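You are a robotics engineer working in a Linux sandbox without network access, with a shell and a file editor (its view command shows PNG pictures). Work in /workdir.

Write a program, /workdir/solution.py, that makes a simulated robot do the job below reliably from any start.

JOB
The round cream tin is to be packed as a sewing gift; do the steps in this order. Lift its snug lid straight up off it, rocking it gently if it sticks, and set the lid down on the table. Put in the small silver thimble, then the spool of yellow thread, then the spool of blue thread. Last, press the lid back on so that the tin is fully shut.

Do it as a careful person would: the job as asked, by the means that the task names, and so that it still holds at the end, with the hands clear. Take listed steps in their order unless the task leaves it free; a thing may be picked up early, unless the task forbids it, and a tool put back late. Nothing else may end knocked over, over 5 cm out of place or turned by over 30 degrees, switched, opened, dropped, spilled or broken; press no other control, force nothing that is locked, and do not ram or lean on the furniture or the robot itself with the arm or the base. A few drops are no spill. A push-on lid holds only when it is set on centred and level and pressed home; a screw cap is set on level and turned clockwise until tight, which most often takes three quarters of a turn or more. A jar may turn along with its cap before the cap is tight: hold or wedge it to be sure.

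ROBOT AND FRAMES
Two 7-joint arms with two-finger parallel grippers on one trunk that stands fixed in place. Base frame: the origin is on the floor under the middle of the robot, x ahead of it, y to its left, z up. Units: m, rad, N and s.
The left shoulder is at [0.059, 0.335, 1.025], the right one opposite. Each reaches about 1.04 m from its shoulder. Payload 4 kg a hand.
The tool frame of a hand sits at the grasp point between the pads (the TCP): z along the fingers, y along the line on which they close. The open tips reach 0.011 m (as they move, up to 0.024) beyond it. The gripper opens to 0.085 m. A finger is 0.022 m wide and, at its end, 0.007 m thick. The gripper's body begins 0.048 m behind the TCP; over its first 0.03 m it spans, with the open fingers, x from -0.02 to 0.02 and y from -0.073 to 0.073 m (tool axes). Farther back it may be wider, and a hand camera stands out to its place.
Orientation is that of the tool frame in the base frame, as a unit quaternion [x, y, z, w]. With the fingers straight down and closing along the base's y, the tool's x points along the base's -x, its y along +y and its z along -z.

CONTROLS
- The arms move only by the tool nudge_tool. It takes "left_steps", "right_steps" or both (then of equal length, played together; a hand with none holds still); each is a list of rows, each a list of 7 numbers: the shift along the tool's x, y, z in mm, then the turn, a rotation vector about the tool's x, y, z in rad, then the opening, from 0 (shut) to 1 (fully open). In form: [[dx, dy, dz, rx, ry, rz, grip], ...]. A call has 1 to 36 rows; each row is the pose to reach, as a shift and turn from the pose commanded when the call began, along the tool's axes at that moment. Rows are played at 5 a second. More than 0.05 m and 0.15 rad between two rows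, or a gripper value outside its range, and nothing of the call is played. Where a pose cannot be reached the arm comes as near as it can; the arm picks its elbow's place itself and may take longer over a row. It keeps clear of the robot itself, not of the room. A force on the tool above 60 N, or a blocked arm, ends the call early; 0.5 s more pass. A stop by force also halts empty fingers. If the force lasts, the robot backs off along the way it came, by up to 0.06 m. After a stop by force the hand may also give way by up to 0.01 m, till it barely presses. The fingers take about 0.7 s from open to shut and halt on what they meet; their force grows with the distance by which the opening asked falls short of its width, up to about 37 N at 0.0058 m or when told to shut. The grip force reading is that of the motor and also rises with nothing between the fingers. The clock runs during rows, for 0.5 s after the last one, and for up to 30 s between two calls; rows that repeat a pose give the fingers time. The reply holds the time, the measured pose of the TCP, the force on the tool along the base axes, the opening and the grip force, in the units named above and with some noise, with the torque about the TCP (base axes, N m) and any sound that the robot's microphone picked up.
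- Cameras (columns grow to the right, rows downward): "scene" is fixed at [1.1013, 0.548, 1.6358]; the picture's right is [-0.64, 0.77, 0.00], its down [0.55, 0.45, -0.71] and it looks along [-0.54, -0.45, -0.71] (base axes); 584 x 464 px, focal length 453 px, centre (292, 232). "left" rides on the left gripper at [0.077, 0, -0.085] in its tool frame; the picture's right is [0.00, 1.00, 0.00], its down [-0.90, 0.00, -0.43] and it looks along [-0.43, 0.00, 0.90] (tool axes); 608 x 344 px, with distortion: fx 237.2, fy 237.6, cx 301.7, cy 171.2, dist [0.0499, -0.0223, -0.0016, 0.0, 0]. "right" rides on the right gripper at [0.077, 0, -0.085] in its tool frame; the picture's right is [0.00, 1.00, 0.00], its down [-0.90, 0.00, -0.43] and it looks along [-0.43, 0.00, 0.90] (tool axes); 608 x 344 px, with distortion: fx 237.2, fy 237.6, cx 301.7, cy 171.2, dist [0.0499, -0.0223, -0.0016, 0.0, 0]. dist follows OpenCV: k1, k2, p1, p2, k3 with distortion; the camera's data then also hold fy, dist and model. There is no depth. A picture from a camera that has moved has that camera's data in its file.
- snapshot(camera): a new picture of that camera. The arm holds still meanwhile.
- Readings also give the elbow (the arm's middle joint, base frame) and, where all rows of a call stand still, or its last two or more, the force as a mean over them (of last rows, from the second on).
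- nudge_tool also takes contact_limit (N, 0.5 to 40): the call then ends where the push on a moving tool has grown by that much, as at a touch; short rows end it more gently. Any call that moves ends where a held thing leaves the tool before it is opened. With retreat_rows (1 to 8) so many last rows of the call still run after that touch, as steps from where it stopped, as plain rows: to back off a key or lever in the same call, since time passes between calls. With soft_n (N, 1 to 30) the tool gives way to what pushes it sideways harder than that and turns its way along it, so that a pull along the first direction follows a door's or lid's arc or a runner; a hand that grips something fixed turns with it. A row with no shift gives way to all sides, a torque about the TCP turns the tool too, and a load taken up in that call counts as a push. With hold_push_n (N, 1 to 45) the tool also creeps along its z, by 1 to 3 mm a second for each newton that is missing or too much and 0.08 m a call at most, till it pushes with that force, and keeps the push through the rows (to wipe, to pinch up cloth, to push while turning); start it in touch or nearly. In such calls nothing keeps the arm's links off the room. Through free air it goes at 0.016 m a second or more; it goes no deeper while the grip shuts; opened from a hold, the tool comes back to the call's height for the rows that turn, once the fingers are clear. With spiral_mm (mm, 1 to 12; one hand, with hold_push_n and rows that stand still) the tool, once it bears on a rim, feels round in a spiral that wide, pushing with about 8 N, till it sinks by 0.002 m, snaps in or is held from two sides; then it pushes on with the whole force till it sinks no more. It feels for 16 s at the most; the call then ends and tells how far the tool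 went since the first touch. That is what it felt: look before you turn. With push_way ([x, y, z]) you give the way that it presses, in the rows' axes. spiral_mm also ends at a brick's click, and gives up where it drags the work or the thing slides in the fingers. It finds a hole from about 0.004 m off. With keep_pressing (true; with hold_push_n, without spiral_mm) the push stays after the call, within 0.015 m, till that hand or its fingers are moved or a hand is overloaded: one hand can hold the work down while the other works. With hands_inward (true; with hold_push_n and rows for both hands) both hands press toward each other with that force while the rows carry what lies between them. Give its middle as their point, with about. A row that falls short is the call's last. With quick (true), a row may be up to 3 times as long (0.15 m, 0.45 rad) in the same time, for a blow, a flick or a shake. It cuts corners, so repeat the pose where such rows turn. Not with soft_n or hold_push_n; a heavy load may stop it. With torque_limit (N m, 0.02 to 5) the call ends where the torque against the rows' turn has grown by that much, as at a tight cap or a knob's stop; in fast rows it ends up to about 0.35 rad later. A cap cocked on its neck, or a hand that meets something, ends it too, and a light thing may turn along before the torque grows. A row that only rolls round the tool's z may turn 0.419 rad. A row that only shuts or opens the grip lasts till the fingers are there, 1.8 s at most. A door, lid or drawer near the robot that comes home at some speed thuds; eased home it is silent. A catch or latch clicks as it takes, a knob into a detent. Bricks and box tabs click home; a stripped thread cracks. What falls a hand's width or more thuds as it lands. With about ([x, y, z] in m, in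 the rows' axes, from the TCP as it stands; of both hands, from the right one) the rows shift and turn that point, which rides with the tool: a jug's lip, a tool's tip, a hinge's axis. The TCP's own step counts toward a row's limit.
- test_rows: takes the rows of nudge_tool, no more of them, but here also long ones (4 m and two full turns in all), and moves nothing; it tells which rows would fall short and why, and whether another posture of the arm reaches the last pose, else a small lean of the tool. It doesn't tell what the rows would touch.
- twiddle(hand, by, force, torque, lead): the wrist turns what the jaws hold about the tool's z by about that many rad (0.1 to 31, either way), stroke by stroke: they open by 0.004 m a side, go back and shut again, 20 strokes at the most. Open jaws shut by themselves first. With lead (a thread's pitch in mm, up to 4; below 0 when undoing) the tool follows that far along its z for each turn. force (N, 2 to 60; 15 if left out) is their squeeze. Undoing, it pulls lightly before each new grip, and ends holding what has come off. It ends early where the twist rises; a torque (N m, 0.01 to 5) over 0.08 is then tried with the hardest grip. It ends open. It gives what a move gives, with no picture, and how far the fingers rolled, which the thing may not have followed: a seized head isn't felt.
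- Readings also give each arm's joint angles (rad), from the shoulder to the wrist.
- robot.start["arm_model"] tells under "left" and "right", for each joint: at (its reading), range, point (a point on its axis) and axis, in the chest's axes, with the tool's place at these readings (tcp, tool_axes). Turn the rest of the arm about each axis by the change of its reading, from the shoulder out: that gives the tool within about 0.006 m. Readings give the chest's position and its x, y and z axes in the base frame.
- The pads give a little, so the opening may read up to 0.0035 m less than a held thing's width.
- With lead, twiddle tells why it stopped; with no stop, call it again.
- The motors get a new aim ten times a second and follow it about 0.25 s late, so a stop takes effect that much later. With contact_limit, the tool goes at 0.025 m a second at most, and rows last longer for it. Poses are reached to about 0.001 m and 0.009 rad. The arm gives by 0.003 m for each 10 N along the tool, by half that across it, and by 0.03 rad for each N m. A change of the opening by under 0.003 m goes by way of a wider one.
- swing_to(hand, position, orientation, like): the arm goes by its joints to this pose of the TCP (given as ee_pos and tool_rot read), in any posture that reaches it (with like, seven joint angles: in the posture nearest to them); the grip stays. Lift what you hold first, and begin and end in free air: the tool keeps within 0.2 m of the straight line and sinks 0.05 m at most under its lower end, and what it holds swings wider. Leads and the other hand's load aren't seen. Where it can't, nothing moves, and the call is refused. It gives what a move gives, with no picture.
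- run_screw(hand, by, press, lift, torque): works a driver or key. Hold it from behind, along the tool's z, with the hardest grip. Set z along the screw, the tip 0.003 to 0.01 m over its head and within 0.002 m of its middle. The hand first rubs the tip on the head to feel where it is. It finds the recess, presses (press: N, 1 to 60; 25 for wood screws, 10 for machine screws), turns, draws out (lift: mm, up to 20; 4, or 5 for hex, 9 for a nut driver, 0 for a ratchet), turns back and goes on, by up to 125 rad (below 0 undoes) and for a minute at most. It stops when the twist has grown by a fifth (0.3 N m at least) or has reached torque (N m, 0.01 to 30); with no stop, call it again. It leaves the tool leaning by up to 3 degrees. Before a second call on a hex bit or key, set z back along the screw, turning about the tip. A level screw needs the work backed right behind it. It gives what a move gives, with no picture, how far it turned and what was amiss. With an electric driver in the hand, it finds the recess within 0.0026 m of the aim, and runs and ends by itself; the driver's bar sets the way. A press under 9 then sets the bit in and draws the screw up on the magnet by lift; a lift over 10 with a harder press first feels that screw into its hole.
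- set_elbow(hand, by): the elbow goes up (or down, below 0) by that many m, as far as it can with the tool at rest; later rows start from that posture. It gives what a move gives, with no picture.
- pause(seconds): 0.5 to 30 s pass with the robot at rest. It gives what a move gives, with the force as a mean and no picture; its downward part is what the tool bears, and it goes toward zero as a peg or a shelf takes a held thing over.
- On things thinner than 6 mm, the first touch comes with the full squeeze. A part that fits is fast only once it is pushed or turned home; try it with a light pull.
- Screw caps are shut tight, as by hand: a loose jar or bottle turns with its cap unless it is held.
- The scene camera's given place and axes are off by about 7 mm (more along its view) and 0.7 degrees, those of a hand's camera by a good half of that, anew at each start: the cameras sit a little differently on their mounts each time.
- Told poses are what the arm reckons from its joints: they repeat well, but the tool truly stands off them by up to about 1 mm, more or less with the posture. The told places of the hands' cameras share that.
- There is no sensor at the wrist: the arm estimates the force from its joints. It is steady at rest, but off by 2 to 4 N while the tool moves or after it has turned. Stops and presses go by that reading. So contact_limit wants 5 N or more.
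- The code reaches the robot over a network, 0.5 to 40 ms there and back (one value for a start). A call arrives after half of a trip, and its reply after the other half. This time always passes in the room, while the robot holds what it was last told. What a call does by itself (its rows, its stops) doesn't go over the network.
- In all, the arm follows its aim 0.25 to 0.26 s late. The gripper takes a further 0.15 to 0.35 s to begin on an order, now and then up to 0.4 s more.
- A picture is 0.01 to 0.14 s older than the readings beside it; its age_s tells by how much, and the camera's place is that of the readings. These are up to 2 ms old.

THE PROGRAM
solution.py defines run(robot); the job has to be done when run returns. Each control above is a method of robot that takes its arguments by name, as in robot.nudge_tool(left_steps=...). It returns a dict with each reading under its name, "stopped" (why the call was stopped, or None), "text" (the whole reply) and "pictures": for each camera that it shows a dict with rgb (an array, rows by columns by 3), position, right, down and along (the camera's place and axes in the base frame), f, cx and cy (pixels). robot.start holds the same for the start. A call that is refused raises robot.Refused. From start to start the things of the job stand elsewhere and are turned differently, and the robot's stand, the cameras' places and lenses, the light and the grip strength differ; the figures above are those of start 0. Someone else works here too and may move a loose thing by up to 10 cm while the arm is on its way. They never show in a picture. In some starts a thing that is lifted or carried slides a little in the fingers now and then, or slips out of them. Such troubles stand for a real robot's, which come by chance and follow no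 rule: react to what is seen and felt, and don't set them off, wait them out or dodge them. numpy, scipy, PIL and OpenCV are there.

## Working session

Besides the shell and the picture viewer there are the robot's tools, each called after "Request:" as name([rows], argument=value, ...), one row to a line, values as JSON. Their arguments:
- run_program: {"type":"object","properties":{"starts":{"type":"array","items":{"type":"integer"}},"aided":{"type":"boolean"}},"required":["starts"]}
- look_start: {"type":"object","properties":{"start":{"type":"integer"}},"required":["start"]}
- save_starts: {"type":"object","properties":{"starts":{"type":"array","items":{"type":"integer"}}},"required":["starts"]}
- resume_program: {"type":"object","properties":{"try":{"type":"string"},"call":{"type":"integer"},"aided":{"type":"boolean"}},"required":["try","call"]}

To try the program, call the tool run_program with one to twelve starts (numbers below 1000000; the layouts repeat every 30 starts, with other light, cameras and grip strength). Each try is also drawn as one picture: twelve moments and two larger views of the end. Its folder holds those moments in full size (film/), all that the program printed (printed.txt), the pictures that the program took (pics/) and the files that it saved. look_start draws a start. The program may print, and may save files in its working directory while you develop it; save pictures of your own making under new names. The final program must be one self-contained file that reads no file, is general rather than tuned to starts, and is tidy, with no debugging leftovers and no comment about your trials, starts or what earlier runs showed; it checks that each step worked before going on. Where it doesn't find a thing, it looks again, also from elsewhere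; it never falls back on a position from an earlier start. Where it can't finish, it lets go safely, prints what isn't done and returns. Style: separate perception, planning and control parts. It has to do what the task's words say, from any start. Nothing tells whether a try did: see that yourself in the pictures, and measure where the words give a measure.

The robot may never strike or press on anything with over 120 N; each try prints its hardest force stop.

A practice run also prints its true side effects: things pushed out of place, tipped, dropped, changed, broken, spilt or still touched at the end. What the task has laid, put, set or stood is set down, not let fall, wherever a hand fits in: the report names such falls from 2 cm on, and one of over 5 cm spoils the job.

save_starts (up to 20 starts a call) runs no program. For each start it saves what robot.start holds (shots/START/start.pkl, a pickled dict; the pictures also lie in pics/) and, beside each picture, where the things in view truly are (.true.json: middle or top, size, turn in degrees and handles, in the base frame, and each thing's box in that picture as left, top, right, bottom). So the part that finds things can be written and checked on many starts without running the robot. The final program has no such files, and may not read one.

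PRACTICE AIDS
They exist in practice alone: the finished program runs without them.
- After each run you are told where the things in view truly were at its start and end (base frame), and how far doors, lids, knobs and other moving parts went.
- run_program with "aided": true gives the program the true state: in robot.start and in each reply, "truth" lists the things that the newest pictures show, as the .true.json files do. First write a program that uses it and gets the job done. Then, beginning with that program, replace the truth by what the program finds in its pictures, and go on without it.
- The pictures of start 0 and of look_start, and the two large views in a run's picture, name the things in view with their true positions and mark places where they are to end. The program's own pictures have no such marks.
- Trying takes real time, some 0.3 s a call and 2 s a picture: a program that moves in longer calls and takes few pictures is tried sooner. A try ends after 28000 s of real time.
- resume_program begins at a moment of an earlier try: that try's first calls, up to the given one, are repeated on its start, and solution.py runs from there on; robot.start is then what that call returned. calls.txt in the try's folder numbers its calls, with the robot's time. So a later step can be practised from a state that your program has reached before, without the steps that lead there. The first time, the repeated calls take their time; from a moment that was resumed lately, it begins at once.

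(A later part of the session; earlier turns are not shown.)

```bash
cd /workdir; cat > /tmp/list.py <<'E'
import json,pickle
for s in range(40):
    d=pickle.load(open(f'shots/{s}/start.pkl','rb'))
    th={}
    for c in ['scene','left','right']:
        for t in json.load(open(f'shots/{s}/pics/000_{c}.true.json'))['things']:
            th.setdefault((t['name'],tuple(t['centre'])),[t,''])[1]+=c[0]
    print(s,d['left_ee_pos'],d['right_ee_pos'],d['chest position'],d['pictures']['scene']['position'],d['pictures']['scene']['f'],d['pictures']['left']['f'],d['pictures']['scene']['rgb'].shape,d['pictures']['left']['rgb'].shape)
    for k,(t,c) in th.items(): print('    ',t['name'],t['centre'],t['size'],t['yaw'],t['tilt'],t['foot_top_z'],t.get('handles',''),c)
E
python /tmp/list.py
```

```text
0 [0.4155, 0.196, 1.1637] [0.3488, -0.1404, 1.1577] [0.0001, -0.0, 1.0249] [1.1013 0.548  1.6358] 453.3 237.2 (464, 584, 3) (344, 608, 3)
     button tin [0.64, 0.05, 0.822] [0.196, 0.196, 0.085] -90.0 0 [0.78, 0.865]  slr
     thimble [0.632, 0.497, 0.791] [0.018, 0.018, 0.022] 113.0 0 [0.78, 0.802]  slr
     thread spool [0.559, -0.256, 0.801] [0.028, 0.028, 0.043] 123.0 0 [0.78, 0.823]  slr
     thread spool [0.747, -0.409, 0.801] [0.028, 0.028, 0.043] 54.0 0 [0.78, 0.823]  slr
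     lid [0.64, 0.05, 0.868] [0.202, 0.202, 0.034] -90.0 0 [0.851, 0.885] [[0.64, 0.05, 0.88]] slr
1 [0.3631, 0.0975, 1.1522] [0.4204, -0.1864, 1.1301] [-0.0001, -0.0, 1.0248] [0.8929 0.5581 1.4443] 502.9 237.2 (464, 584, 3) (344, 608, 3)
     button tin [0.64, 0.05, 0.822] [0.196, 0.196, 0.085] -90.0 0 [0.78, 0.865]  slr
     thimble [0.691, 0.253, 0.791] [0.018, 0.018, 0.022] -64.0 0 [0.78, 0.802]  slr
     thread spool [0.547, -0.31, 0.801] [0.028, 0.028, 0.043] 80.0 0 [0.78, 0.823]  slr
     thread spool [0.614, -0.261, 0.801] [0.028, 0.028, 0.043] 91.0 0 [0.78, 0.823]  slr
     lid [0.64, 0.05, 0.868] [0.202, 0.202, 0.034] -90.0 0 [0.851, 0.885] [[0.64, 0.05, 0.88]] slr
2 [0.4456, 0.1134, 1.1097] [0.4186, -0.1898, 1.1314] [0.0002, -0.0001, 1.0249] [ 1.1578 -0.1462  1.6012] 542.9 237.2 (464, 584, 3) (344, 608, 3)
     button tin [0.64, 0.0, 0.822] [0.196, 0.196, 0.085] -90.0 0 [0.78, 0.865]  slr
     thimble [0.727, 0.284, 0.791] [0.018, 0.018, 0.022] 125.0 0 [0.78, 0.802]  slr
     thread spool [0.732, -0.335, 0.801] [0.028, 0.028, 0.043] 151.0 0 [0.78, 0.823]  slr
     thread spool [0.616, -0.318, 0.801] [0.028, 0.028, 0.043] 68.0 0 [0.78, 0.823]  slr
     lid [0.64, 0.0, 0.868] [0.202, 0.202, 0.034] -90.0 0 [0.851, 0.885] [[0.64, 0.0, 0.88]] slr
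3 [0.4293, 0.164, 1.1066] [0.4252, -0.1754, 1.0902] [0.0001, -0.0002, 1.0248] [1.0382 0.1765 1.5757] 618.1 237.2 (464, 584, 3) (344, 608, 3)
     button tin [0.64, -0.05, 0.822] [0.196, 0.196, 0.085] -90.0 0 [0.78, 0.865]  slr
     thimble [0.613, 0.309, 0.791] [0.018, 0.018, 0.022] 124.0 0 [0.78, 0.802]  slr
     thread spool [0.661, -0.187, 0.801] [0.028, 0.028, 0.043] 65.0 0 [0.78, 0.823]  slr
     thread spool [0.542, -0.232, 0.801] [0.028, 0.028, 0.043] 114.0 0 [0.78, 0.823]  slr
     lid [0.64, -0.05, 0.868] [0.202, 0.202, 0.034] -90.0 0 [0.851, 0.885] [[0.64, -0.05, 0.88]] slr
4 [0.3612, 0.1035, 1.1843] [0.3875, -0.2471, 1.1821] [0.0002, 0.0001, 1.0248] [ 0.924  -0.5038  1.6328] 437.6 237.2 (464, 584, 3) (344, 608, 3)
     button tin [0.64, 0.0, 0.822] [0.196, 0.196, 0.085] -90.0 0 [0.78, 0.865]  slr
     thimble [0.744, 0.141, 0.791] [0.018, 0.018, 0.022] 35.0 0 [0.78, 0.802]  slr
     thread spool [0.637, -0.419, 0.801] [0.028, 0.028, 0.043] -34.0 0 [0.78, 0.823]  slr
     thread spool [0.63, -0.207, 0.801] [0.028, 0.028, 0.043] -83.0 0 [0.78, 0.823]  slr
     lid [0.64, 0.0, 0.868] [0.202, 0.202, 0.034] -90.0 0 [0.851, 0.885] [[0.64, 0.0, 0.88]] slr
5 [0.4301, 0.1621, 1.1514] [0.3835, -0.2546, 1.1706] [-0.0001, 0.0001, 1.0246] [1.2268 0.0634 1.526 ] 504.7 237.2 (464, 584, 3) (344, 608, 3)
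     button tin [0.64, 0.05, 0.822] [0.196, 0.196, 0.085] -90.0 0 [0.78, 0.865]  slr
     thimble [0.677, 0.253, 0.791] [0.018, 0.018, 0.022] -178.0 0 [0.78, 0.802]  slr
     thread spool [0.594, -0.347, 0.801] [0.028, 0.028, 0.043] 176.0 0 [0.78, 0.823]  slr
     thread spool [0.698, -0.41, 0.801] [0.028, 0.028, 0.043] -178.0 0 [0.78, 0.823]  slr
     lid [0.64, 0.05, 0.868] [0.202, 0.202, 0.034] -90.0 0 [0.851, 0.885] [[0.64, 0.05, 0.88]] slr
6 [0.3591, 0.1131, 1.1519] [0.3385, -0.1644, 1.1827] [0.0001, 0.0002, 1.0247] [ 1.0455 -0.2497  1.5606] 581.0 237.2 (464, 584, 3) (344, 608, 3)
     button tin [0.64, 0.0, 0.822] [0.196, 0.196, 0.085] -90.0 0 [0.78, 0.865]  slr
     thimble [0.542, 0.197, 0.791] [0.018, 0.018, 0.022] 117.0 0 [0.78, 0.802]  slr
     thread spool [0.528, -0.29, 0.801] [0.028, 0.028, 0.043] -51.0 0 [0.78, 0.823]  slr
     thread spool [0.613, -0.313, 0.801] [0.028, 0.028, 0.043] 61.0 0 [0.78, 0.823]  slr
     lid [0.64, 0.0, 0.868] [0.202, 0.202, 0.034] -90.0 0 [0.851, 0.885] [[0.64, 0.0, 0.88]] slr
7 [0.4266, 0.1715, 1.1018] [0.3648, -0.0928, 1.1685] [-0.0002, -0.0002, 1.025] [0.8759 0.4182 1.6763] 546.1 237.2 (464, 584, 3) (344, 608, 3)
     button tin [0.64, 0.05, 0.822] [0.196, 0.196, 0.085] -90.0 0 [0.78, 0.865]  slr
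     thimble [0.516, 0.407, 0.791] [0.018, 0.018, 0.022] 3.0 0 [0.78, 0.802]  slr
     thread spool [0.519, -0.088, 0.801] [0.028, 0.028, 0.043] 92.0 0 [0.78, 0.823]  slr
     thread spool [0.543, -0.282, 0.801] [0.028, 0.028, 0.043] -121.0 0 [0.78, 0.823]  slr
     lid [0.64, 0.05, 0.868] [0.202, 0.202, 0.034] -90.0 0 [0.851, 0.885] [[0.64, 0.05, 0.88]] slr
8 [0.351, 0.1362, 1.1792] [0.4279, -0.1681, 1.099] [0.0001, 0.0001, 1.0249] [0.875  0.6296 1.5096] 495.7 237.2 (464, 584, 3) (344, 608, 3)
     button tin [0.64, 0.0, 0.822] [0.196, 0.196, 0.085] -90.0 0 [0.78, 0.865]  slr
     thimble [0.658, 0.383, 0.791] [0.018, 0.018, 0.022] -156.0 0 [0.78, 0.802]  slr
     thread spool [0.636, -0.262, 0.801] [0.028, 0.028, 0.043] 42.0 0 [0.78, 0.823]  slr
     thread spool [0.519, -0.157, 0.801] [0.028, 0.028, 0.043] -80.0 0 [0.78, 0.823]  slr
     lid [0.64, 0.0, 0.868] [0.202, 0.202, 0.034] -90.0 0 [0.851, 0.885] [[0.64, 0.0, 0.88]] slr
9 [0.4347, 0.15, 1.0979] [0.4768, -0.2614, 1.0887] [0.0001, -0.0, 1.0246] [0.9944 0.169  1.6559] 583.3 237.2 (464, 584, 3) (344, 608, 3)
     button tin [0.64, 0.05, 0.822] [0.196, 0.196, 0.085] -90.0 0 [0.78, 0.865]  slr
     thimble [0.625, 0.293, 0.791] [0.018, 0.018, 0.022] 108.0 0 [0.78, 0.802]  slr
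     thread spool [0.611, -0.363, 0.801] [0.028, 0.028, 0.043] 73.0 0 [0.78, 0.823]  slr
     thread spool [0.523, -0.101, 0.801] [0.028, 0.028, 0.043] 152.0 0 [0.78, 0.823]  slr
     lid [0.64, 0.05, 0.868] [0.202, 0.202, 0.034] -90.0 0 [0.851, 0.885] [[0.64, 0.05, 0.88]] slr
10 [0.3595, 0.1118, 1.1775] [0.406, -0.2169, 1.1071] [0.0, -0.0001, 1.0247] [ 1.1281 -0.2685  1.518 ] 556.7 237.2 (464, 584, 3) (344, 608, 3)
     button tin [0.64, 0.0, 0.822] [0.196, 0.196, 0.085] -90.0 0 [0.78, 0.865]  slr
     thimble [0.518, 0.428, 0.791] [0.018, 0.018, 0.022] 93.0 0 [0.78, 0.802]  slr
     thread spool [0.694, -0.148, 0.801] [0.028, 0.028, 0.043] -156.0 0 [0.78, 0.823]  slr
     thread spool [0.602, -0.293, 0.801] [0.028, 0.028, 0.043] 36.0 0 [0.78, 0.823]  slr
     lid [0.64, 0.0, 0.868] [0.202, 0.202, 0.034] -90.0 0 [0.851, 0.885] [[0.64, 0.0, 0.88]] slr
11 [0.4091, 0.2109, 1.1149] [0.4213, -0.1843, 1.1218] [0.0, 0.0001, 1.0249] [1.2214 0.6165 1.8391] 637.4 237.2 (464, 584, 3) (344, 608, 3)
     button tin [0.64, 0.05, 0.822] [0.196, 0.196, 0.085] -90.0 0 [0.78, 0.865]  slr
     thimble [0.532, 0.459, 0.791] [0.018, 0.018, 0.022] -128.0 0 [0.78, 0.802]  slr
     thread spool [0.54, -0.283, 0.801] [0.028, 0.028, 0.043] -130.0 0 [0.78, 0.823]  slr
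     thread spool [0.709, -0.173, 0.801] [0.028, 0.028, 0.043] -87.0 0 [0.78, 0.823]  slr
     lid [0.64, 0.05, 0.868] [0.202, 0.202, 0.034] -90.0 0 [0.851, 0.885] [[0.64, 0.05, 0.88]] slr
12 [0.3677, 0.0775, 1.1729] [0.4019, -0.2237, 1.1389] [-0.0002, -0.0, 1.0248] [0.7556 0.5987 1.5617] 434.6 237.2 (464, 584, 3) (344, 608, 3)
     button tin [0.64, 0.0, 0.822] [0.196, 0.196, 0.085] -90.0 0 [0.78, 0.865]  slr
     thimble [0.738, 0.297, 0.791] [0.018, 0.018, 0.022] 130.0 0 [0.78, 0.802]  slr
     thread spool [0.515, -0.217, 0.801] [0.028, 0.028, 0.043] -145.0 0 [0.78, 0.823]  slr
     thread spool [0.634, -0.462, 0.801] [0.028, 0.028, 0.043] 143.0 0 [0.78, 0.823]  slr
     lid [0.64, 0.0, 0.868] [0.202, 0.202, 0.034] -90.0 0 [0.851, 0.885] [[0.64, 0.0, 0.88]] slr
13 [0.3958, 0.2352, 1.1687] [0.3538, -0.1274, 1.1774] [0.0001, -0.0, 1.0247] [0.8598 0.4603 2.0913] 637.4 237.2 (464, 584, 3) (344, 608, 3)
     button tin [0.64, 0.05, 0.822] [0.196, 0.196, 0.085] -90.0 0 [0.78, 0.865]  slr
     thimble [0.594, 0.476, 0.791] [0.018, 0.018, 0.022] -166.0 0 [0.78, 0.802]  slr
     thread spool [0.616, -0.091, 0.801] [0.028, 0.028, 0.043] -32.0 0 [0.78, 0.823]  slr
     thread spool [0.554, -0.124, 0.801] [0.028, 0.028, 0.043] -42.0 0 [0.78, 0.823]  slr
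     lid [0.64, 0.05, 0.868] [0.202, 0.202, 0.034] -90.0 0 [0.851, 0.885] [[0.64, 0.05, 0.88]] slr
14 [0.4422, 0.1271, 1.1066] [0.3943, -0.236, 1.1353] [0.0, 0.0001, 1.0248] [ 1.0315 -0.2783  1.5673] 572.3 237.2 (464, 584, 3) (344, 608, 3)
     button tin [0.64, 0.05, 0.822] [0.196, 0.196, 0.085] -90.0 0 [0.78, 0.865]  slr
     thimble [0.64, 0.216, 0.791] [0.018, 0.018, 0.022] 103.0 0 [0.78, 0.802]  slr
     thread spool [0.652, -0.322, 0.801] [0.028, 0.028, 0.043] 112.0 0 [0.78, 0.823]  slr
     thread spool [0.513, -0.339, 0.801] [0.028, 0.028, 0.043] -82.0 0 [0.78, 0.823]  slr
     lid [0.64, 0.05, 0.868] [0.202, 0.202, 0.034] -90.0 0 [0.851, 0.885] [[0.64, 0.05, 0.88]] slr
15 [0.4224, 0.1813, 1.1349] [0.4051, -0.2177, 1.1666] [0.0001, -0.0, 1.0249] [1.1518 0.2196 1.5687] 501.2 237.2 (464, 584, 3) (344, 608, 3)
     button tin [0.64, 0.0, 0.822] [0.196, 0.196, 0.085] -90.0 0 [0.78, 0.865]  slr
     thimble [0.585, 0.29, 0.791] [0.018, 0.018, 0.022] 10.0 0 [0.78, 0.802]  slr
     thread spool [0.7, -0.273, 0.801] [0.028, 0.028, 0.043] 31.0 0 [0.78, 0.823]  slr
     thread spool [0.723, -0.358, 0.801] [0.028, 0.028, 0.043] 108.0 0 [0.78, 0.823]  slr
     lid [0.64, 0.0, 0.868] [0.202, 0.202, 0.034] -90.0 0 [0.851, 0.885] [[0.64, 0.0, 0.88]] slr
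16 [0.3509, 0.1356, 1.1558] [0.3415, -0.1577, 1.1654] [0.0002, 0.0, 1.0248] [ 1.1779 -0.122   1.9596] 637.4 237.2 (464, 584, 3) (344, 608, 3)
     button tin [0.49, 0.05, 0.822] [0.196, 0.196, 0.085] -90.0 0 [0.78, 0.865]  slr
     thimble [0.425, 0.392, 0.791] [0.018, 0.018, 0.022] 133.0 0 [0.78, 0.802]  slr
     thread spool [0.547, -0.111, 0.801] [0.028, 0.028, 0.043] -19.0 0 [0.78, 0.823]  slr
     thread spool [0.472, -0.412, 0.801] [0.028, 0.028, 0.043] -54.0 0 [0.78, 0.823]  slr
     lid [0.49, 0.05, 0.868] [0.202, 0.202, 0.034] -90.0 0 [0.851, 0.885] [[0.49, 0.05, 0.88]] slr
17 [0.3916, 0.2418, 1.1775] [0.439, -0.1394, 1.1016] [0.0001, 0.0001, 1.0248] [1.0101 0.5438 1.4194] 603.0 237.2 (464, 584, 3) (344, 608, 3)
     button tin [0.64, 0.1, 0.822] [0.196, 0.196, 0.085] -90.0 0 [0.78, 0.865]  slr
     thimble [0.608, 0.322, 0.791] [0.018, 0.018, 0.022] 163.0 0 [0.78, 0.802]  slr
     thread spool [0.584, -0.333, 0.801] [0.028, 0.028, 0.043] 83.0 0 [0.78, 0.823]  slr
     thread spool [0.701, -0.035, 0.801] [0.028, 0.028, 0.043] -79.0 0 [0.78, 0.823]  slr
     lid [0.64, 0.1, 0.868] [0.202, 0.202, 0.034] -90.0 0 [0.851, 0.885] [[0.64, 0.1, 0.88]] slr
18 [0.4368, 0.1446, 1.1323] [0.4217, -0.1832, 1.0966] [-0.0002, -0.0001, 1.0248] [ 0.2026 -0.6055  1.4889] 637.4 237.2 (464, 584, 3) (344, 608, 3)
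     button tin [0.64, 0.05, 0.822] [0.196, 0.196, 0.085] -90.0 0 [0.78, 0.865]  slr
     thimble [0.526, 0.183, 0.791] [0.018, 0.018, 0.022] 29.0 0 [0.78, 0.802]  slr
     thread spool [0.598, -0.089, 0.801] [0.028, 0.028, 0.043] 121.0 0 [0.78, 0.823]  slr
     thread spool [0.718, -0.257, 0.801] [0.028, 0.028, 0.043] -107.0 0 [0.78, 0.823]  slr
     lid [0.64, 0.05, 0.868] [0.202, 0.202, 0.034] -90.0 0 [0.851, 0.885] [[0.64, 0.05, 0.88]] slr
19 [0.3635, 0.0958, 1.1516] [0.4712, -0.271, 1.094] [0.0001, -0.0001, 1.0249] [1.2971 0.6011 1.8021] 637.4 237.2 (464, 584, 3) (344, 608, 3)
     button tin [0.64, 0.0, 0.822] [0.196, 0.196, 0.085] -90.0 0 [0.78, 0.865]  slr
     thimble [0.584, 0.385, 0.791] [0.018, 0.018, 0.022] 161.0 0 [0.78, 0.802]  slr
     thread spool [0.715, -0.39, 0.801] [0.028, 0.028, 0.043] -99.0 0 [0.78, 0.823]  slr
     thread spool [0.535, -0.408, 0.801] [0.028, 0.028, 0.043] -49.0 0 [0.78, 0.823]  slr
     lid [0.64, 0.0, 0.868] [0.202, 0.202, 0.034] -90.0 0 [0.851, 0.885] [[0.64, 0.0, 0.88]] slr
20 [0.4289, 0.1668, 1.0971] [0.3428, -0.1545, 1.1691] [0.0001, -0.0001, 1.0249] [1.0311 0.349  1.6019] 510.2 237.2 (464, 584, 3) (344, 608, 3)
     button tin [0.64, 0.05, 0.822] [0.196, 0.196, 0.085] -90.0 0 [0.78, 0.865]  slr
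     thimble [0.547, 0.342, 0.791] [0.018, 0.018, 0.022] -133.0 0 [0.78, 0.802]  slr
     thread spool [0.514, -0.328, 0.801] [0.028, 0.028, 0.043] 110.0 0 [0.78, 0.823]  slr
     thread spool [0.739, -0.225, 0.801] [0.028, 0.028, 0.043] -32.0 0 [0.78, 0.823]  slr
     lid [0.64, 0.05, 0.868] [0.202, 0.202, 0.034] -90.0 0 [0.851, 0.885] [[0.64, 0.05, 0.88]] slr
21 [0.3676, 0.0795, 1.1379] [0.4097, -0.2083, 1.1153] [0.0001, 0.0, 1.0248] [1.0213 0.3998 1.6945] 472.1 237.2 (464, 584, 3) (344, 608, 3)
     button tin [0.69, -0.05, 0.822] [0.196, 0.196, 0.085] -90.0 0 [0.78, 0.865]  slr
     thimble [0.751, 0.4, 0.791] [0.018, 0.018, 0.022] 1.0 0 [0.78, 0.802]  slr
     thread spool [0.715, -0.229, 0.801] [0.028, 0.028, 0.043] 101.0 0 [0.78, 0.823]  slr
     thread spool [0.683, -0.399, 0.801] [0.028, 0.028, 0.043] 98.0 0 [0.78, 0.823]  slr
     lid [0.69, -0.05, 0.868] [0.202, 0.202, 0.034] -90.0 0 [0.851, 0.885] [[0.69, -0.05, 0.88]] slr
22 [0.3724, 0.0533, 1.1845] [0.4011, -0.2249, 1.1292] [-0.0002, 0.0001, 1.025] [ 1.1472 -0.1389  1.619 ] 538.3 237.2 (464, 584, 3) (344, 608, 3)
     button tin [0.69, -0.15, 0.822] [0.196, 0.196, 0.085] -90.0 0 [0.78, 0.865]  slr
     thimble [0.639, 0.311, 0.791] [0.018, 0.018, 0.022] -89.0 0 [0.78, 0.802]  slr
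     thread spool [0.679, -0.308, 0.801] [0.028, 0.028, 0.043] 13.0 0 [0.78, 0.823]  slr
     thread spool [0.736, -0.303, 0.801] [0.028, 0.028, 0.043] 147.0 0 [0.78, 0.823]  slr
     lid [0.69, -0.15, 0.868] [0.202, 0.202, 0.034] -90.0 0 [0.851, 0.885] [[0.69, -0.15, 0.88]] slr
23 [0.4183, 0.1906, 1.1473] [0.3542, -0.1268, 1.1571] [-0.0001, 0.0, 1.0248] [ 0.9589 -0.1999  1.4892] 573.7 237.2 (464, 584, 3) (344, 608, 3)
     button tin [0.44, 0.1, 0.822] [0.196, 0.196, 0.085] -90.0 0 [0.78, 0.865]  slr
     thimble [0.522, 0.243, 0.791] [0.018, 0.018, 0.022] 28.0 0 [0.78, 0.802]  slr
     thread spool [0.335, -0.081, 0.801] [0.028, 0.028, 0.043] 10.0 0 [0.78, 0.823]  slr
     thread spool [0.372, -0.286, 0.801] [0.028, 0.028, 0.043] -55.0 0 [0.78, 0.823]  slr
     lid [0.44, 0.1, 0.868] [0.202, 0.202, 0.034] -90.0 0 [0.851, 0.885] [[0.44, 0.1, 0.88]] slr
     spare crest button [0.615, 0.16, 0.785] [0.021, 0.021, 0.006] 40.0 180 [0.782, 0.788]  slr
     spare crest button [0.63, 0.2, 0.785] [0.021, 0.021, 0.006] -70.0 180 [0.782, 0.788]  slr
24 [0.5399, 0.0617, 1.0796] [0.4328, -0.3286, 1.1269] [-0.0001, -0.0001, 1.0247] [ 1.1017 -0.1606  1.6002] 507.5 237.2 (464, 584, 3) (344, 608, 3)
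     button tin [0.64, -0.05, 0.822] [0.196, 0.196, 0.085] -90.0 0 [0.78, 0.865]  slr
     thimble [0.708, 0.172, 0.791] [0.018, 0.018, 0.022] 40.0 0 [0.78, 0.802]  slr
     thread spool [0.572, -0.365, 0.801] [0.028, 0.028, 0.043] -125.0 0 [0.78, 0.823]  slr
     thread spool [0.529, -0.458, 0.801] [0.028, 0.028, 0.043] -100.0 0 [0.78, 0.823]  slr
     lid [0.64, -0.05, 0.868] [0.202, 0.202, 0.034] -90.0 0 [0.851, 0.885] [[0.64, -0.05, 0.88]] slr
     spare crest button [0.815, 0.01, 0.785] [0.021, 0.021, 0.006] 40.0 180 [0.782, 0.788]  slr
     spare crest button [0.83, 0.05, 0.785] [0.021, 0.021, 0.006] -70.0 180 [0.782, 0.788]  slr
     white dish [0.84, 0.21, 0.79] [0.1, 0.098, 0.02] -90.0 0 [0.78, 0.8]  slr
25 [0.4271, 0.1707, 1.1339] [0.4278, -0.1695, 1.1512] [0.0, 0.0, 1.0248] [ 0.9569 -0.2262  1.4962] 565.4 237.2 (464, 584, 3) (344, 608, 3)
     button tin [0.44, 0.0, 0.822] [0.196, 0.196, 0.085] -90.0 0 [0.78, 0.865]  slr
     thimble [0.481, 0.302, 0.791] [0.018, 0.018, 0.022] -22.0 0 [0.78, 0.802]  slr
     thread spool [0.363, -0.169, 0.801] [0.028, 0.028, 0.043] -82.0 0 [0.78, 0.823]  slr
     thread spool [0.414, -0.283, 0.801] [0.028, 0.028, 0.043] -133.0 0 [0.78, 0.823]  slr
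     lid [0.44, 0.0, 0.868] [0.202, 0.202, 0.034] -90.0 0 [0.851, 0.885] [[0.44, 0.0, 0.88]] slr
     spare crest button [0.63, 0.1, 0.785] [0.021, 0.021, 0.006] -70.0 180 [0.782, 0.788]  slr
     spare crest button [0.615, 0.06, 0.785] [0.021, 0.021, 0.006] 40.0 180 [0.782, 0.788]  slr
     white dish [0.64, 0.26, 0.79] [0.1, 0.098, 0.02] -90.0 0 [0.78, 0.8]  slr
     spare crest button [0.685, 0.11, 0.785] [0.021, 0.021, 0.006] -150.0 180 [0.782, 0.788]  slr
26 [0.4181, 0.1896, 1.1496] [0.4302, -0.1614, 1.1321] [0.0, 0.0001, 1.0247] [ 0.1043 -0.6651  1.2552] 637.4 237.2 (464, 584, 3) (344, 608, 3)
     button tin [0.64, 0.05, 0.822] [0.196, 0.196, 0.085] -90.0 0 [0.78, 0.865]  slr
     thimble [0.688, 0.495, 0.791] [0.018, 0.018, 0.022] 17.0 0 [0.78, 0.802]  slr
     thread spool [0.691, -0.154, 0.801] [0.028, 0.028, 0.043] 39.0 0 [0.78, 0.823]  slr
     thread spool [0.581, -0.29, 0.801] [0.028, 0.028, 0.043] 133.0 0 [0.78, 0.823]  slr
     lid [0.64, 0.05, 0.868] [0.202, 0.202, 0.034] -90.0 0 [0.851, 0.885] [[0.64, 0.05, 0.88]] slr
27 [0.4081, 0.211, 1.0963] [0.4255, -0.1744, 1.1203] [0.0001, -0.0, 1.0247] [ 0.9199 -0.3173  1.5352] 516.0 237.2 (464, 584, 3) (344, 608, 3)
     button tin [0.64, 0.05, 0.822] [0.196, 0.196, 0.085] -90.0 0 [0.78, 0.865]  slr
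     thimble [0.586, 0.4, 0.791] [0.018, 0.018, 0.022] -2.0 0 [0.78, 0.802]  slr
     thread spool [0.573, -0.138, 0.801] [0.028, 0.028, 0.043] -17.0 0 [0.78, 0.823]  slr
     thread spool [0.69, -0.115, 0.801] [0.028, 0.028, 0.043] -82.0 0 [0.78, 0.823]  slr
     lid [0.64, 0.05, 0.868] [0.202, 0.202, 0.034] -90.0 0 [0.851, 0.885] [[0.64, 0.05, 0.88]] slr
28 [0.3332, 0.1739, 1.1753] [0.3578, -0.1159, 1.1782] [-0.0001, 0.0, 1.0248] [1.1093 0.5829 1.522 ] 492.2 237.2 (464, 584, 3) (344, 608, 3)
     button tin [0.64, 0.05, 0.822] [0.196, 0.196, 0.085] -90.0 0 [0.78, 0.865]  slr
     thimble [0.651, 0.49, 0.791] [0.018, 0.018, 0.022] -139.0 0 [0.78, 0.802]  slr
     thread spool [0.71, -0.115, 0.801] [0.028, 0.028, 0.043] 55.0 0 [0.78, 0.823]  slr
     thread spool [0.695, -0.301, 0.801] [0.028, 0.028, 0.043] 123.0 0 [0.78, 0.823]  slr
29 [0.4401, 0.1335, 1.1299] [0.3992, -0.2283, 1.0944] [-0.0, 0.0002, 1.0247] [ 1.1503 -0.4344  1.4861] 544.8 237.2 (464, 584, 3) (344, 608, 3)
     button tin [0.64, 0.0, 0.822] [0.196, 0.196, 0.085] -90.0 0 [0.78, 0.865]  slr
     thimble [0.72, 0.309, 0.791] [0.018, 0.018, 0.022] -174.0 0 [0.78, 0.802]  slr
     thread spool [0.573, -0.413, 0.801] [0.028, 0.028, 0.043] -48.0 0 [0.78, 0.823]  slr
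     thread spool [0.515, -0.327, 0.801] [0.028, 0.028, 0.043] -138.0 0 [0.78, 0.823]  slr
     lid [0.64, 0.0, 0.868] [0.202, 0.202, 0.034] -90.0 0 [0.851, 0.885] [[0.64, 0.0, 0.88]] slr
30 [0.4122, 0.2039, 1.1489] [0.4378, -0.1419, 1.1142] [-0.0001, -0.0, 1.025] [0.8148 0.9019 1.3851] 501.9 237.2 (464, 584, 3) (344, 608, 3)
     button tin [0.64, 0.05, 0.822] [0.196, 0.196, 0.085] -90.0 0 [0.78, 0.865]  slr
     thimble [0.632, 0.497, 0.791] [0.018, 0.018, 0.022] 113.0 0 [0.78, 0.802]  slr
     thread spool [0.559, -0.256, 0.801] [0.028, 0.028, 0.043] 123.0 0 [0.78, 0.823]  slr
     thread spool [0.747, -0.409, 0.801] [0.028, 0.028, 0.043] 54.0 0 [0.78, 0.823]  slr
     lid [0.64, 0.05, 0.868] [0.202, 0.202, 0.034] -90.0 0 [0.851, 0.885] [[0.64, 0.05, 0.88]] slr
31 [0.4375, 0.1398, 1.1211] [0.4139, -0.1998, 1.1518] [0.0001, 0.0001, 1.0249] [ 1.272  -0.1903  1.8937] 637.4 237.2 (464, 584, 3) (344, 608, 3)
     button tin [0.64, 0.05, 0.822] [0.196, 0.196, 0.085] -90.0 0 [0.78, 0.865]  slr
     thimble [0.691, 0.253, 0.791] [0.018, 0.018, 0.022] -64.0 0 [0.78, 0.802]  slr
     thread spool [0.547, -0.31, 0.801] [0.028, 0.028, 0.043] 80.0 0 [0.78, 0.823]  slr
     thread spool [0.614, -0.261, 0.801] [0.028, 0.028, 0.043] 91.0 0 [0.78, 0.823]  slr
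     lid [0.64, 0.05, 0.868] [0.202, 0.202, 0.034] -90.0 0 [0.851, 0.885] [[0.64, 0.05, 0.88]] slr
32 [0.4438, 0.1221, 1.118] [0.4032, -0.2217, 1.11] [0.0001, 0.0001, 1.0248] [ 0.6776 -0.849   1.8711] 637.4 237.2 (464, 584, 3) (344, 608, 3)
     button tin [0.64, 0.0, 0.822] [0.196, 0.196, 0.085] -90.0 0 [0.78, 0.865]  slr
     thimble [0.727, 0.284, 0.791] [0.018, 0.018, 0.022] 125.0 0 [0.78, 0.802]  slr
     thread spool [0.732, -0.335, 0.801] [0.028, 0.028, 0.043] 151.0 0 [0.78, 0.823]  slr
     thread spool [0.616, -0.318, 0.801] [0.028, 0.028, 0.043] 68.0 0 [0.78, 0.823]  slr
     lid [0.64, 0.0, 0.868] [0.202, 0.202, 0.034] -90.0 0 [0.851, 0.885] [[0.64, 0.0, 0.88]] slr
33 [0.4295, 0.1631, 1.1124] [0.4634, -0.2849, 1.0868] [0.0002, 0.0, 1.0248] [ 0.9251 -0.5153  1.4388] 575.3 237.2 (464, 584, 3) (344, 608, 3)
     button tin [0.64, -0.05, 0.822] [0.196, 0.196, 0.085] -90.0 0 [0.78, 0.865]  slr
     thimble [0.613, 0.309, 0.791] [0.018, 0.018, 0.022] 124.0 0 [0.78, 0.802]  slr
     thread spool [0.661, -0.187, 0.801] [0.028, 0.028, 0.043] 65.0 0 [0.78, 0.823]  slr
     thread spool [0.542, -0.232, 0.801] [0.028, 0.028, 0.043] 114.0 0 [0.78, 0.823]  slr
     lid [0.64, -0.05, 0.868] [0.202, 0.202, 0.034] -90.0 0 [0.851, 0.885] [[0.64, -0.05, 0.88]] slr
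34 [0.3588, 0.1131, 1.1802] [0.3787, -0.2621, 1.161] [0.0, -0.0001, 1.0247] [0.6263 0.4207 1.6049] 485.9 237.2 (464, 584, 3) (344, 608, 3)
     button tin [0.64, 0.0, 0.822] [0.196, 0.196, 0.085] -90.0 0 [0.78, 0.865]  slr
     thimble [0.744, 0.141, 0.791] [0.018, 0.018, 0.022] 35.0 0 [0.78, 0.802]  slr
     thread spool [0.637, -0.419, 0.801] [0.028, 0.028, 0.043] -34.0 0 [0.78, 0.823]  slr
     thread spool [0.63, -0.207, 0.801] [0.028, 0.028, 0.043] -83.0 0 [0.78, 0.823]  slr
     lid [0.64, 0.0, 0.868] [0.202, 0.202, 0.034] -90.0 0 [0.851, 0.885] [[0.64, 0.0, 0.88]] slr
35 [0.4472, 0.1067, 1.0557] [0.4239, -0.1789, 1.083] [0.0001, -0.0, 1.0248] [ 1.0669 -0.2221  1.6773] 523.0 237.2 (464, 584, 3) (344, 608, 3)
     button tin [0.64, 0.05, 0.822] [0.196, 0.196, 0.085] -90.0 0 [0.78, 0.865]  slr
     thimble [0.677, 0.253, 0.791] [0.018, 0.018, 0.022] -178.0 0 [0.78, 0.802]  slr
     thread spool [0.594, -0.347, 0.801] [0.028, 0.028, 0.043] 176.0 0 [0.78, 0.823]  slr
     thread spool [0.698, -0.41, 0.801] [0.028, 0.028, 0.043] -178.0 0 [0.78, 0.823]  slr
     lid [0.64, 0.05, 0.868] [0.202, 0.202, 0.034] -90.0 0 [0.851, 0.885] [[0.64, 0.05, 0.88]] slr
36 [0.3497, 0.1387, 1.1823] [0.4129, -0.2024, 1.1168] [0.0001, 0.0, 1.0247] [0.786  0.4676 1.5463] 594.2 237.2 (464, 584, 3) (344, 608, 3)
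     button tin [0.64, 0.0, 0.822] [0.196, 0.196, 0.085] -90.0 0 [0.78, 0.865]  slr
     thimble [0.542, 0.197, 0.791] [0.018, 0.018, 0.022] 117.0 0 [0.78, 0.802]  slr
     thread spool [0.528, -0.29, 0.801] [0.028, 0.028, 0.043] -51.0 0 [0.78, 0.823]  slr
     thread spool [0.613, -0.313, 0.801] [0.028, 0.028, 0.043] 61.0 0 [0.78, 0.823]  slr
     lid [0.64, 0.0, 0.868] [0.202, 0.202, 0.034] -90.0 0 [0.851, 0.885] [[0.64, 0.0, 0.88]] slr
37 [0.4277, 0.1688, 1.1509] [0.4353, -0.149, 1.084] [0.0, -0.0001, 1.0249] [1.092  0.2332 1.5911] 529.5 237.2 (464, 584, 3) (344, 608, 3)
     button tin [0.64, 0.05, 0.822] [0.196, 0.196, 0.085] -90.0 0 [0.78, 0.865]  slr
     thimble [0.516, 0.407, 0.791] [0.018, 0.018, 0.022] 3.0 0 [0.78, 0.802]  slr
     thread spool [0.519, -0.088, 0.801] [0.028, 0.028, 0.043] 92.0 0 [0.78, 0.823]  slr
     thread spool [0.543, -0.282, 0.801] [0.028, 0.028, 0.043] -121.0 0 [0.78, 0.823]  slr
     lid [0.64, 0.05, 0.868] [0.202, 0.202, 0.034] -90.0 0 [0.851, 0.885] [[0.64, 0.05, 0.88]] slr
38 [0.3567, 0.1192, 1.1499] [0.4066, -0.2163, 1.1033] [0.0001, 0.0002, 1.0247] [1.2537 0.4576 1.8483] 637.4 237.2 (464, 584, 3) (344, 608, 3)
     button tin [0.64, 0.0, 0.822] [0.196, 0.196, 0.085] -90.0 0 [0.78, 0.865]  slr
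     thimble [0.658, 0.383, 0.791] [0.018, 0.018, 0.022] -156.0 0 [0.78, 0.802]  slr
     thread spool [0.636, -0.262, 0.801] [0.028, 0.028, 0.043] 42.0 0 [0.78, 0.823]  slr
     thread spool [0.519, -0.157, 0.801] [0.028, 0.028, 0.043] -80.0 0 [0.78, 0.823]  slr
     lid [0.64, 0.0, 0.868] [0.202, 0.202, 0.034] -90.0 0 [0.851, 0.885] [[0.64, 0.0, 0.88]] slr
39 [0.4149, 0.1976, 1.1181] [0.4162, -0.195, 1.0862] [0.0002, -0.0001, 1.0248] [ 1.0984 -0.0865  1.599 ] 560.9 237.2 (464, 584, 3) (344, 608, 3)
     button tin [0.64, 0.05, 0.822] [0.196, 0.196, 0.085] -90.0 0 [0.78, 0.865]  slr
     thimble [0.625, 0.293, 0.791] [0.018, 0.018, 0.022] 108.0 0 [0.78, 0.802]  slr
     thread spool [0.611, -0.363, 0.801] [0.028, 0.028, 0.043] 73.0 0 [0.78, 0.823]  slr
     thread spool [0.523, -0.101, 0.801] [0.028, 0.028, 0.043] 152.0 0 [0.78, 0.823]  slr
     lid [0.64, 0.05, 0.868] [0.202, 0.202, 0.034] -90.0 0 [0.851, 0.885] [[0.64, 0.05, 0.88]] slr
```

```bash
cd /workdir; mkdir -p v; python -c "
import cv2,numpy as np
for k in range(4):
    ims=[cv2.imread(f'shots/{s}/pics/000_scene.png') for s in range(k*9,k*9+9)]
    for i,im in enumerate(ims): cv2.putText(im,str(k*9+i),(5,25),0,0.8,(0,255,0),2)
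    cv2.imwrite(f'v/sc{k}.png',np.vstack([np.hstack(ims[r*3:r*3+3]) for r in range(3)]))
"
```

```text
(no output)
```

View /workdir/v/sc0.png

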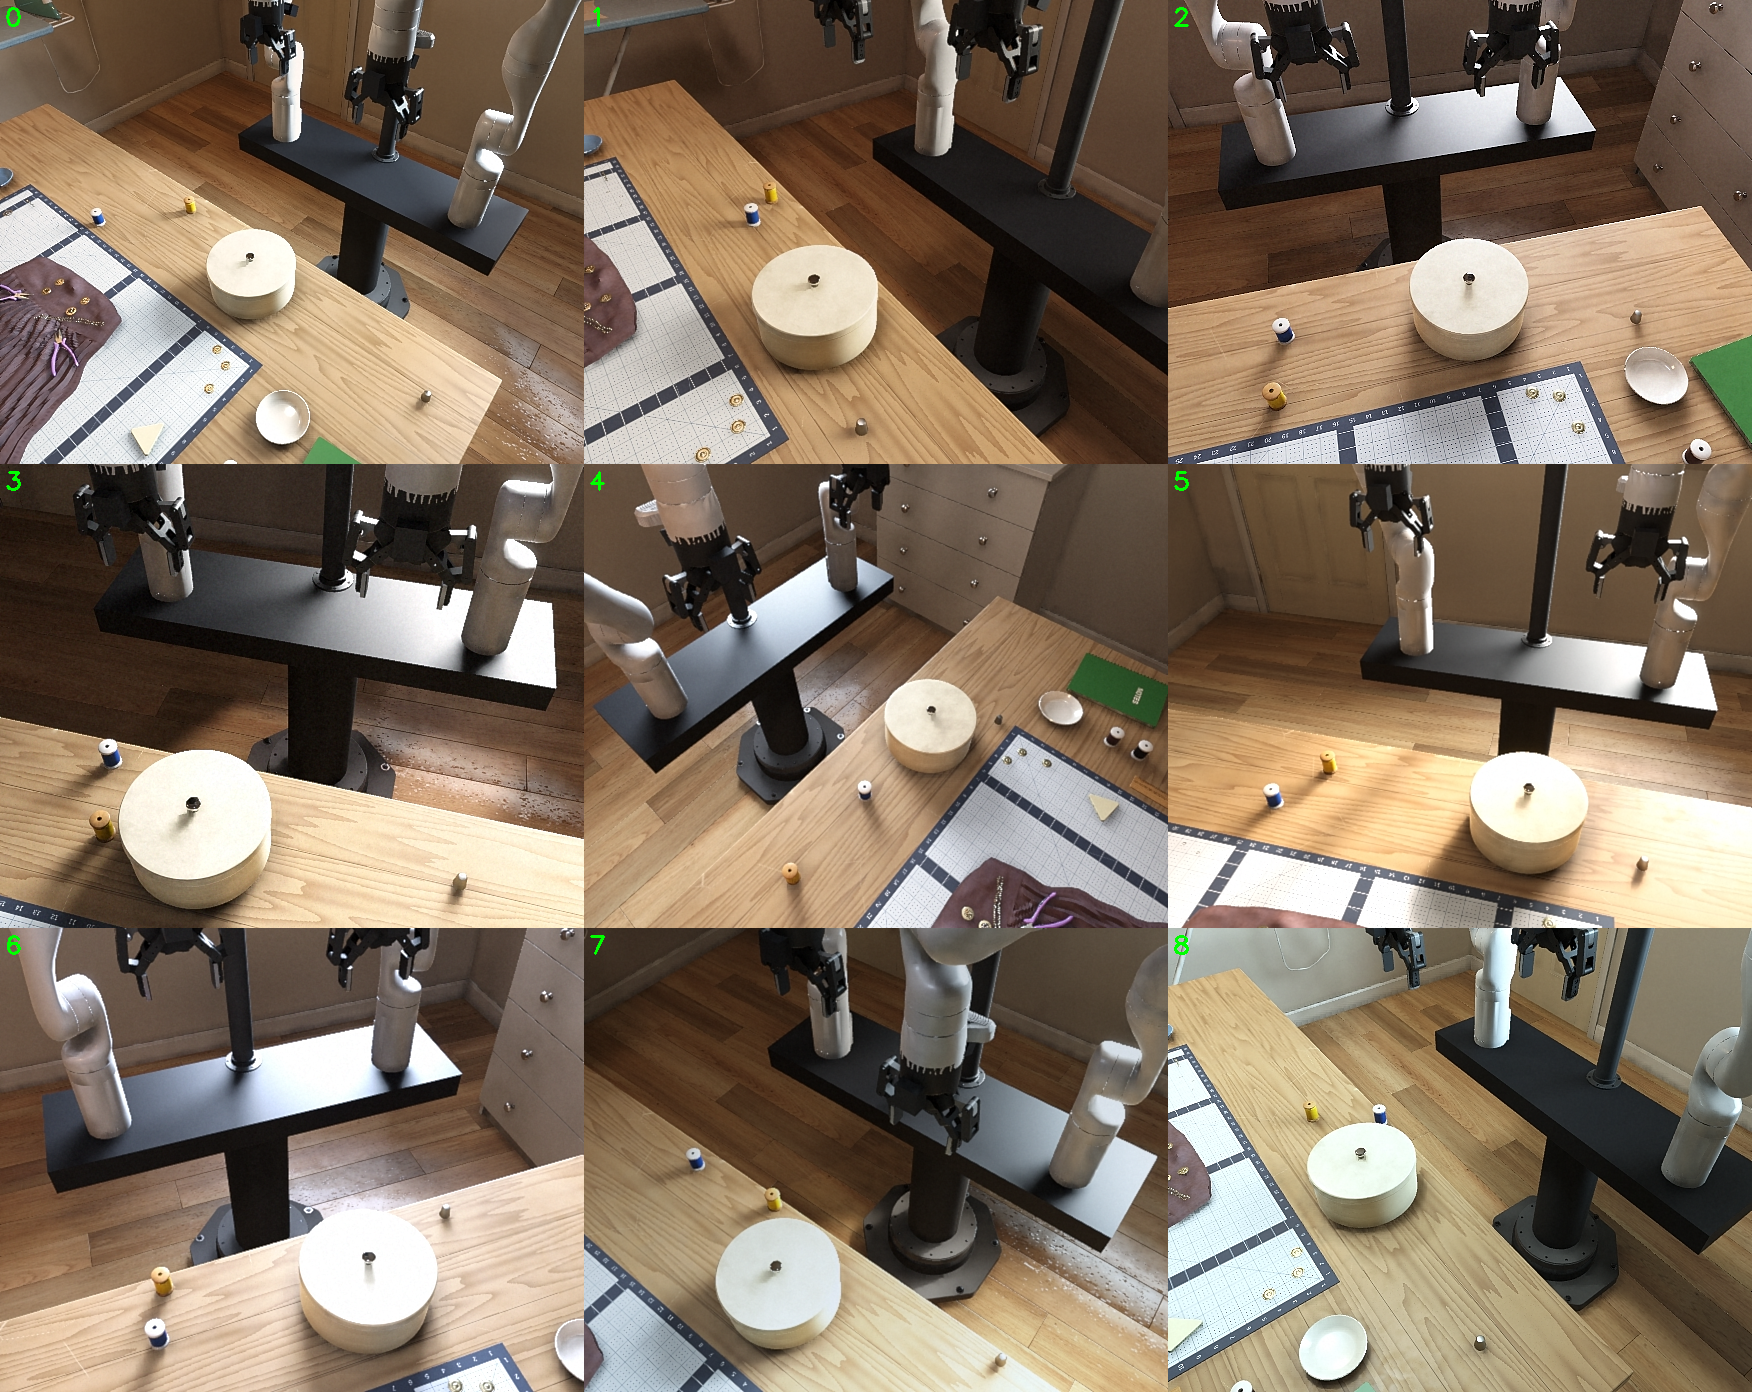

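View /workdir/v/sc2.png

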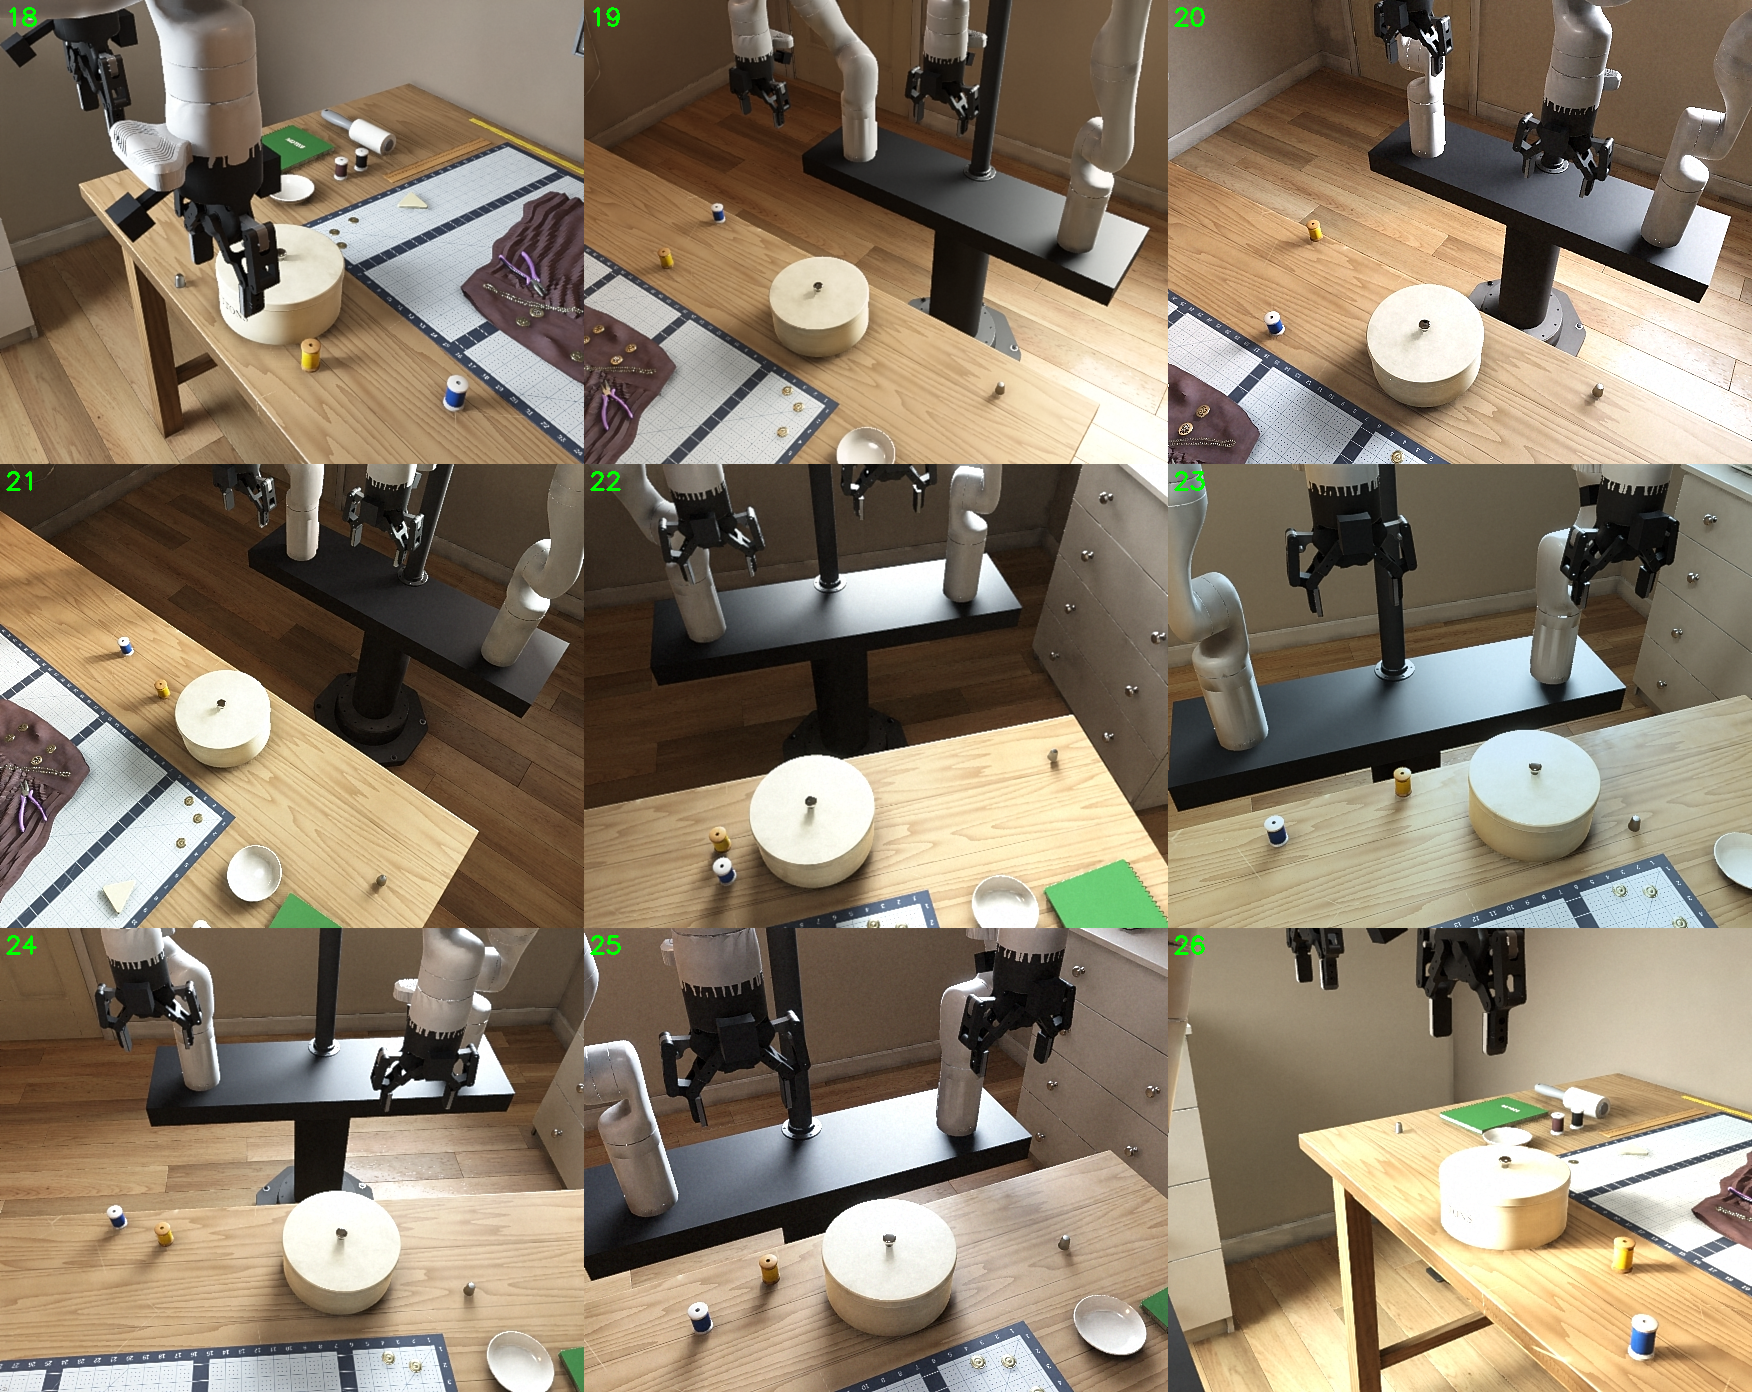

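```bash
cd /workdir; python -c "
import cv2,numpy as np
ss=[3,13,16,22,23,26]
rows=[]
for s in ss:
    r=np.hstack([cv2.imread(f'shots/{s}/pics/000_{c}.png') for c in ['right','left']]); cv2.putText(r,str(s),(5,25),0,0.8,(0,255,0),2); rows.append(r)
cv2.imwrite('v/h.png',np.vstack(rows[:4]))
"
```

```text
(no output)
```

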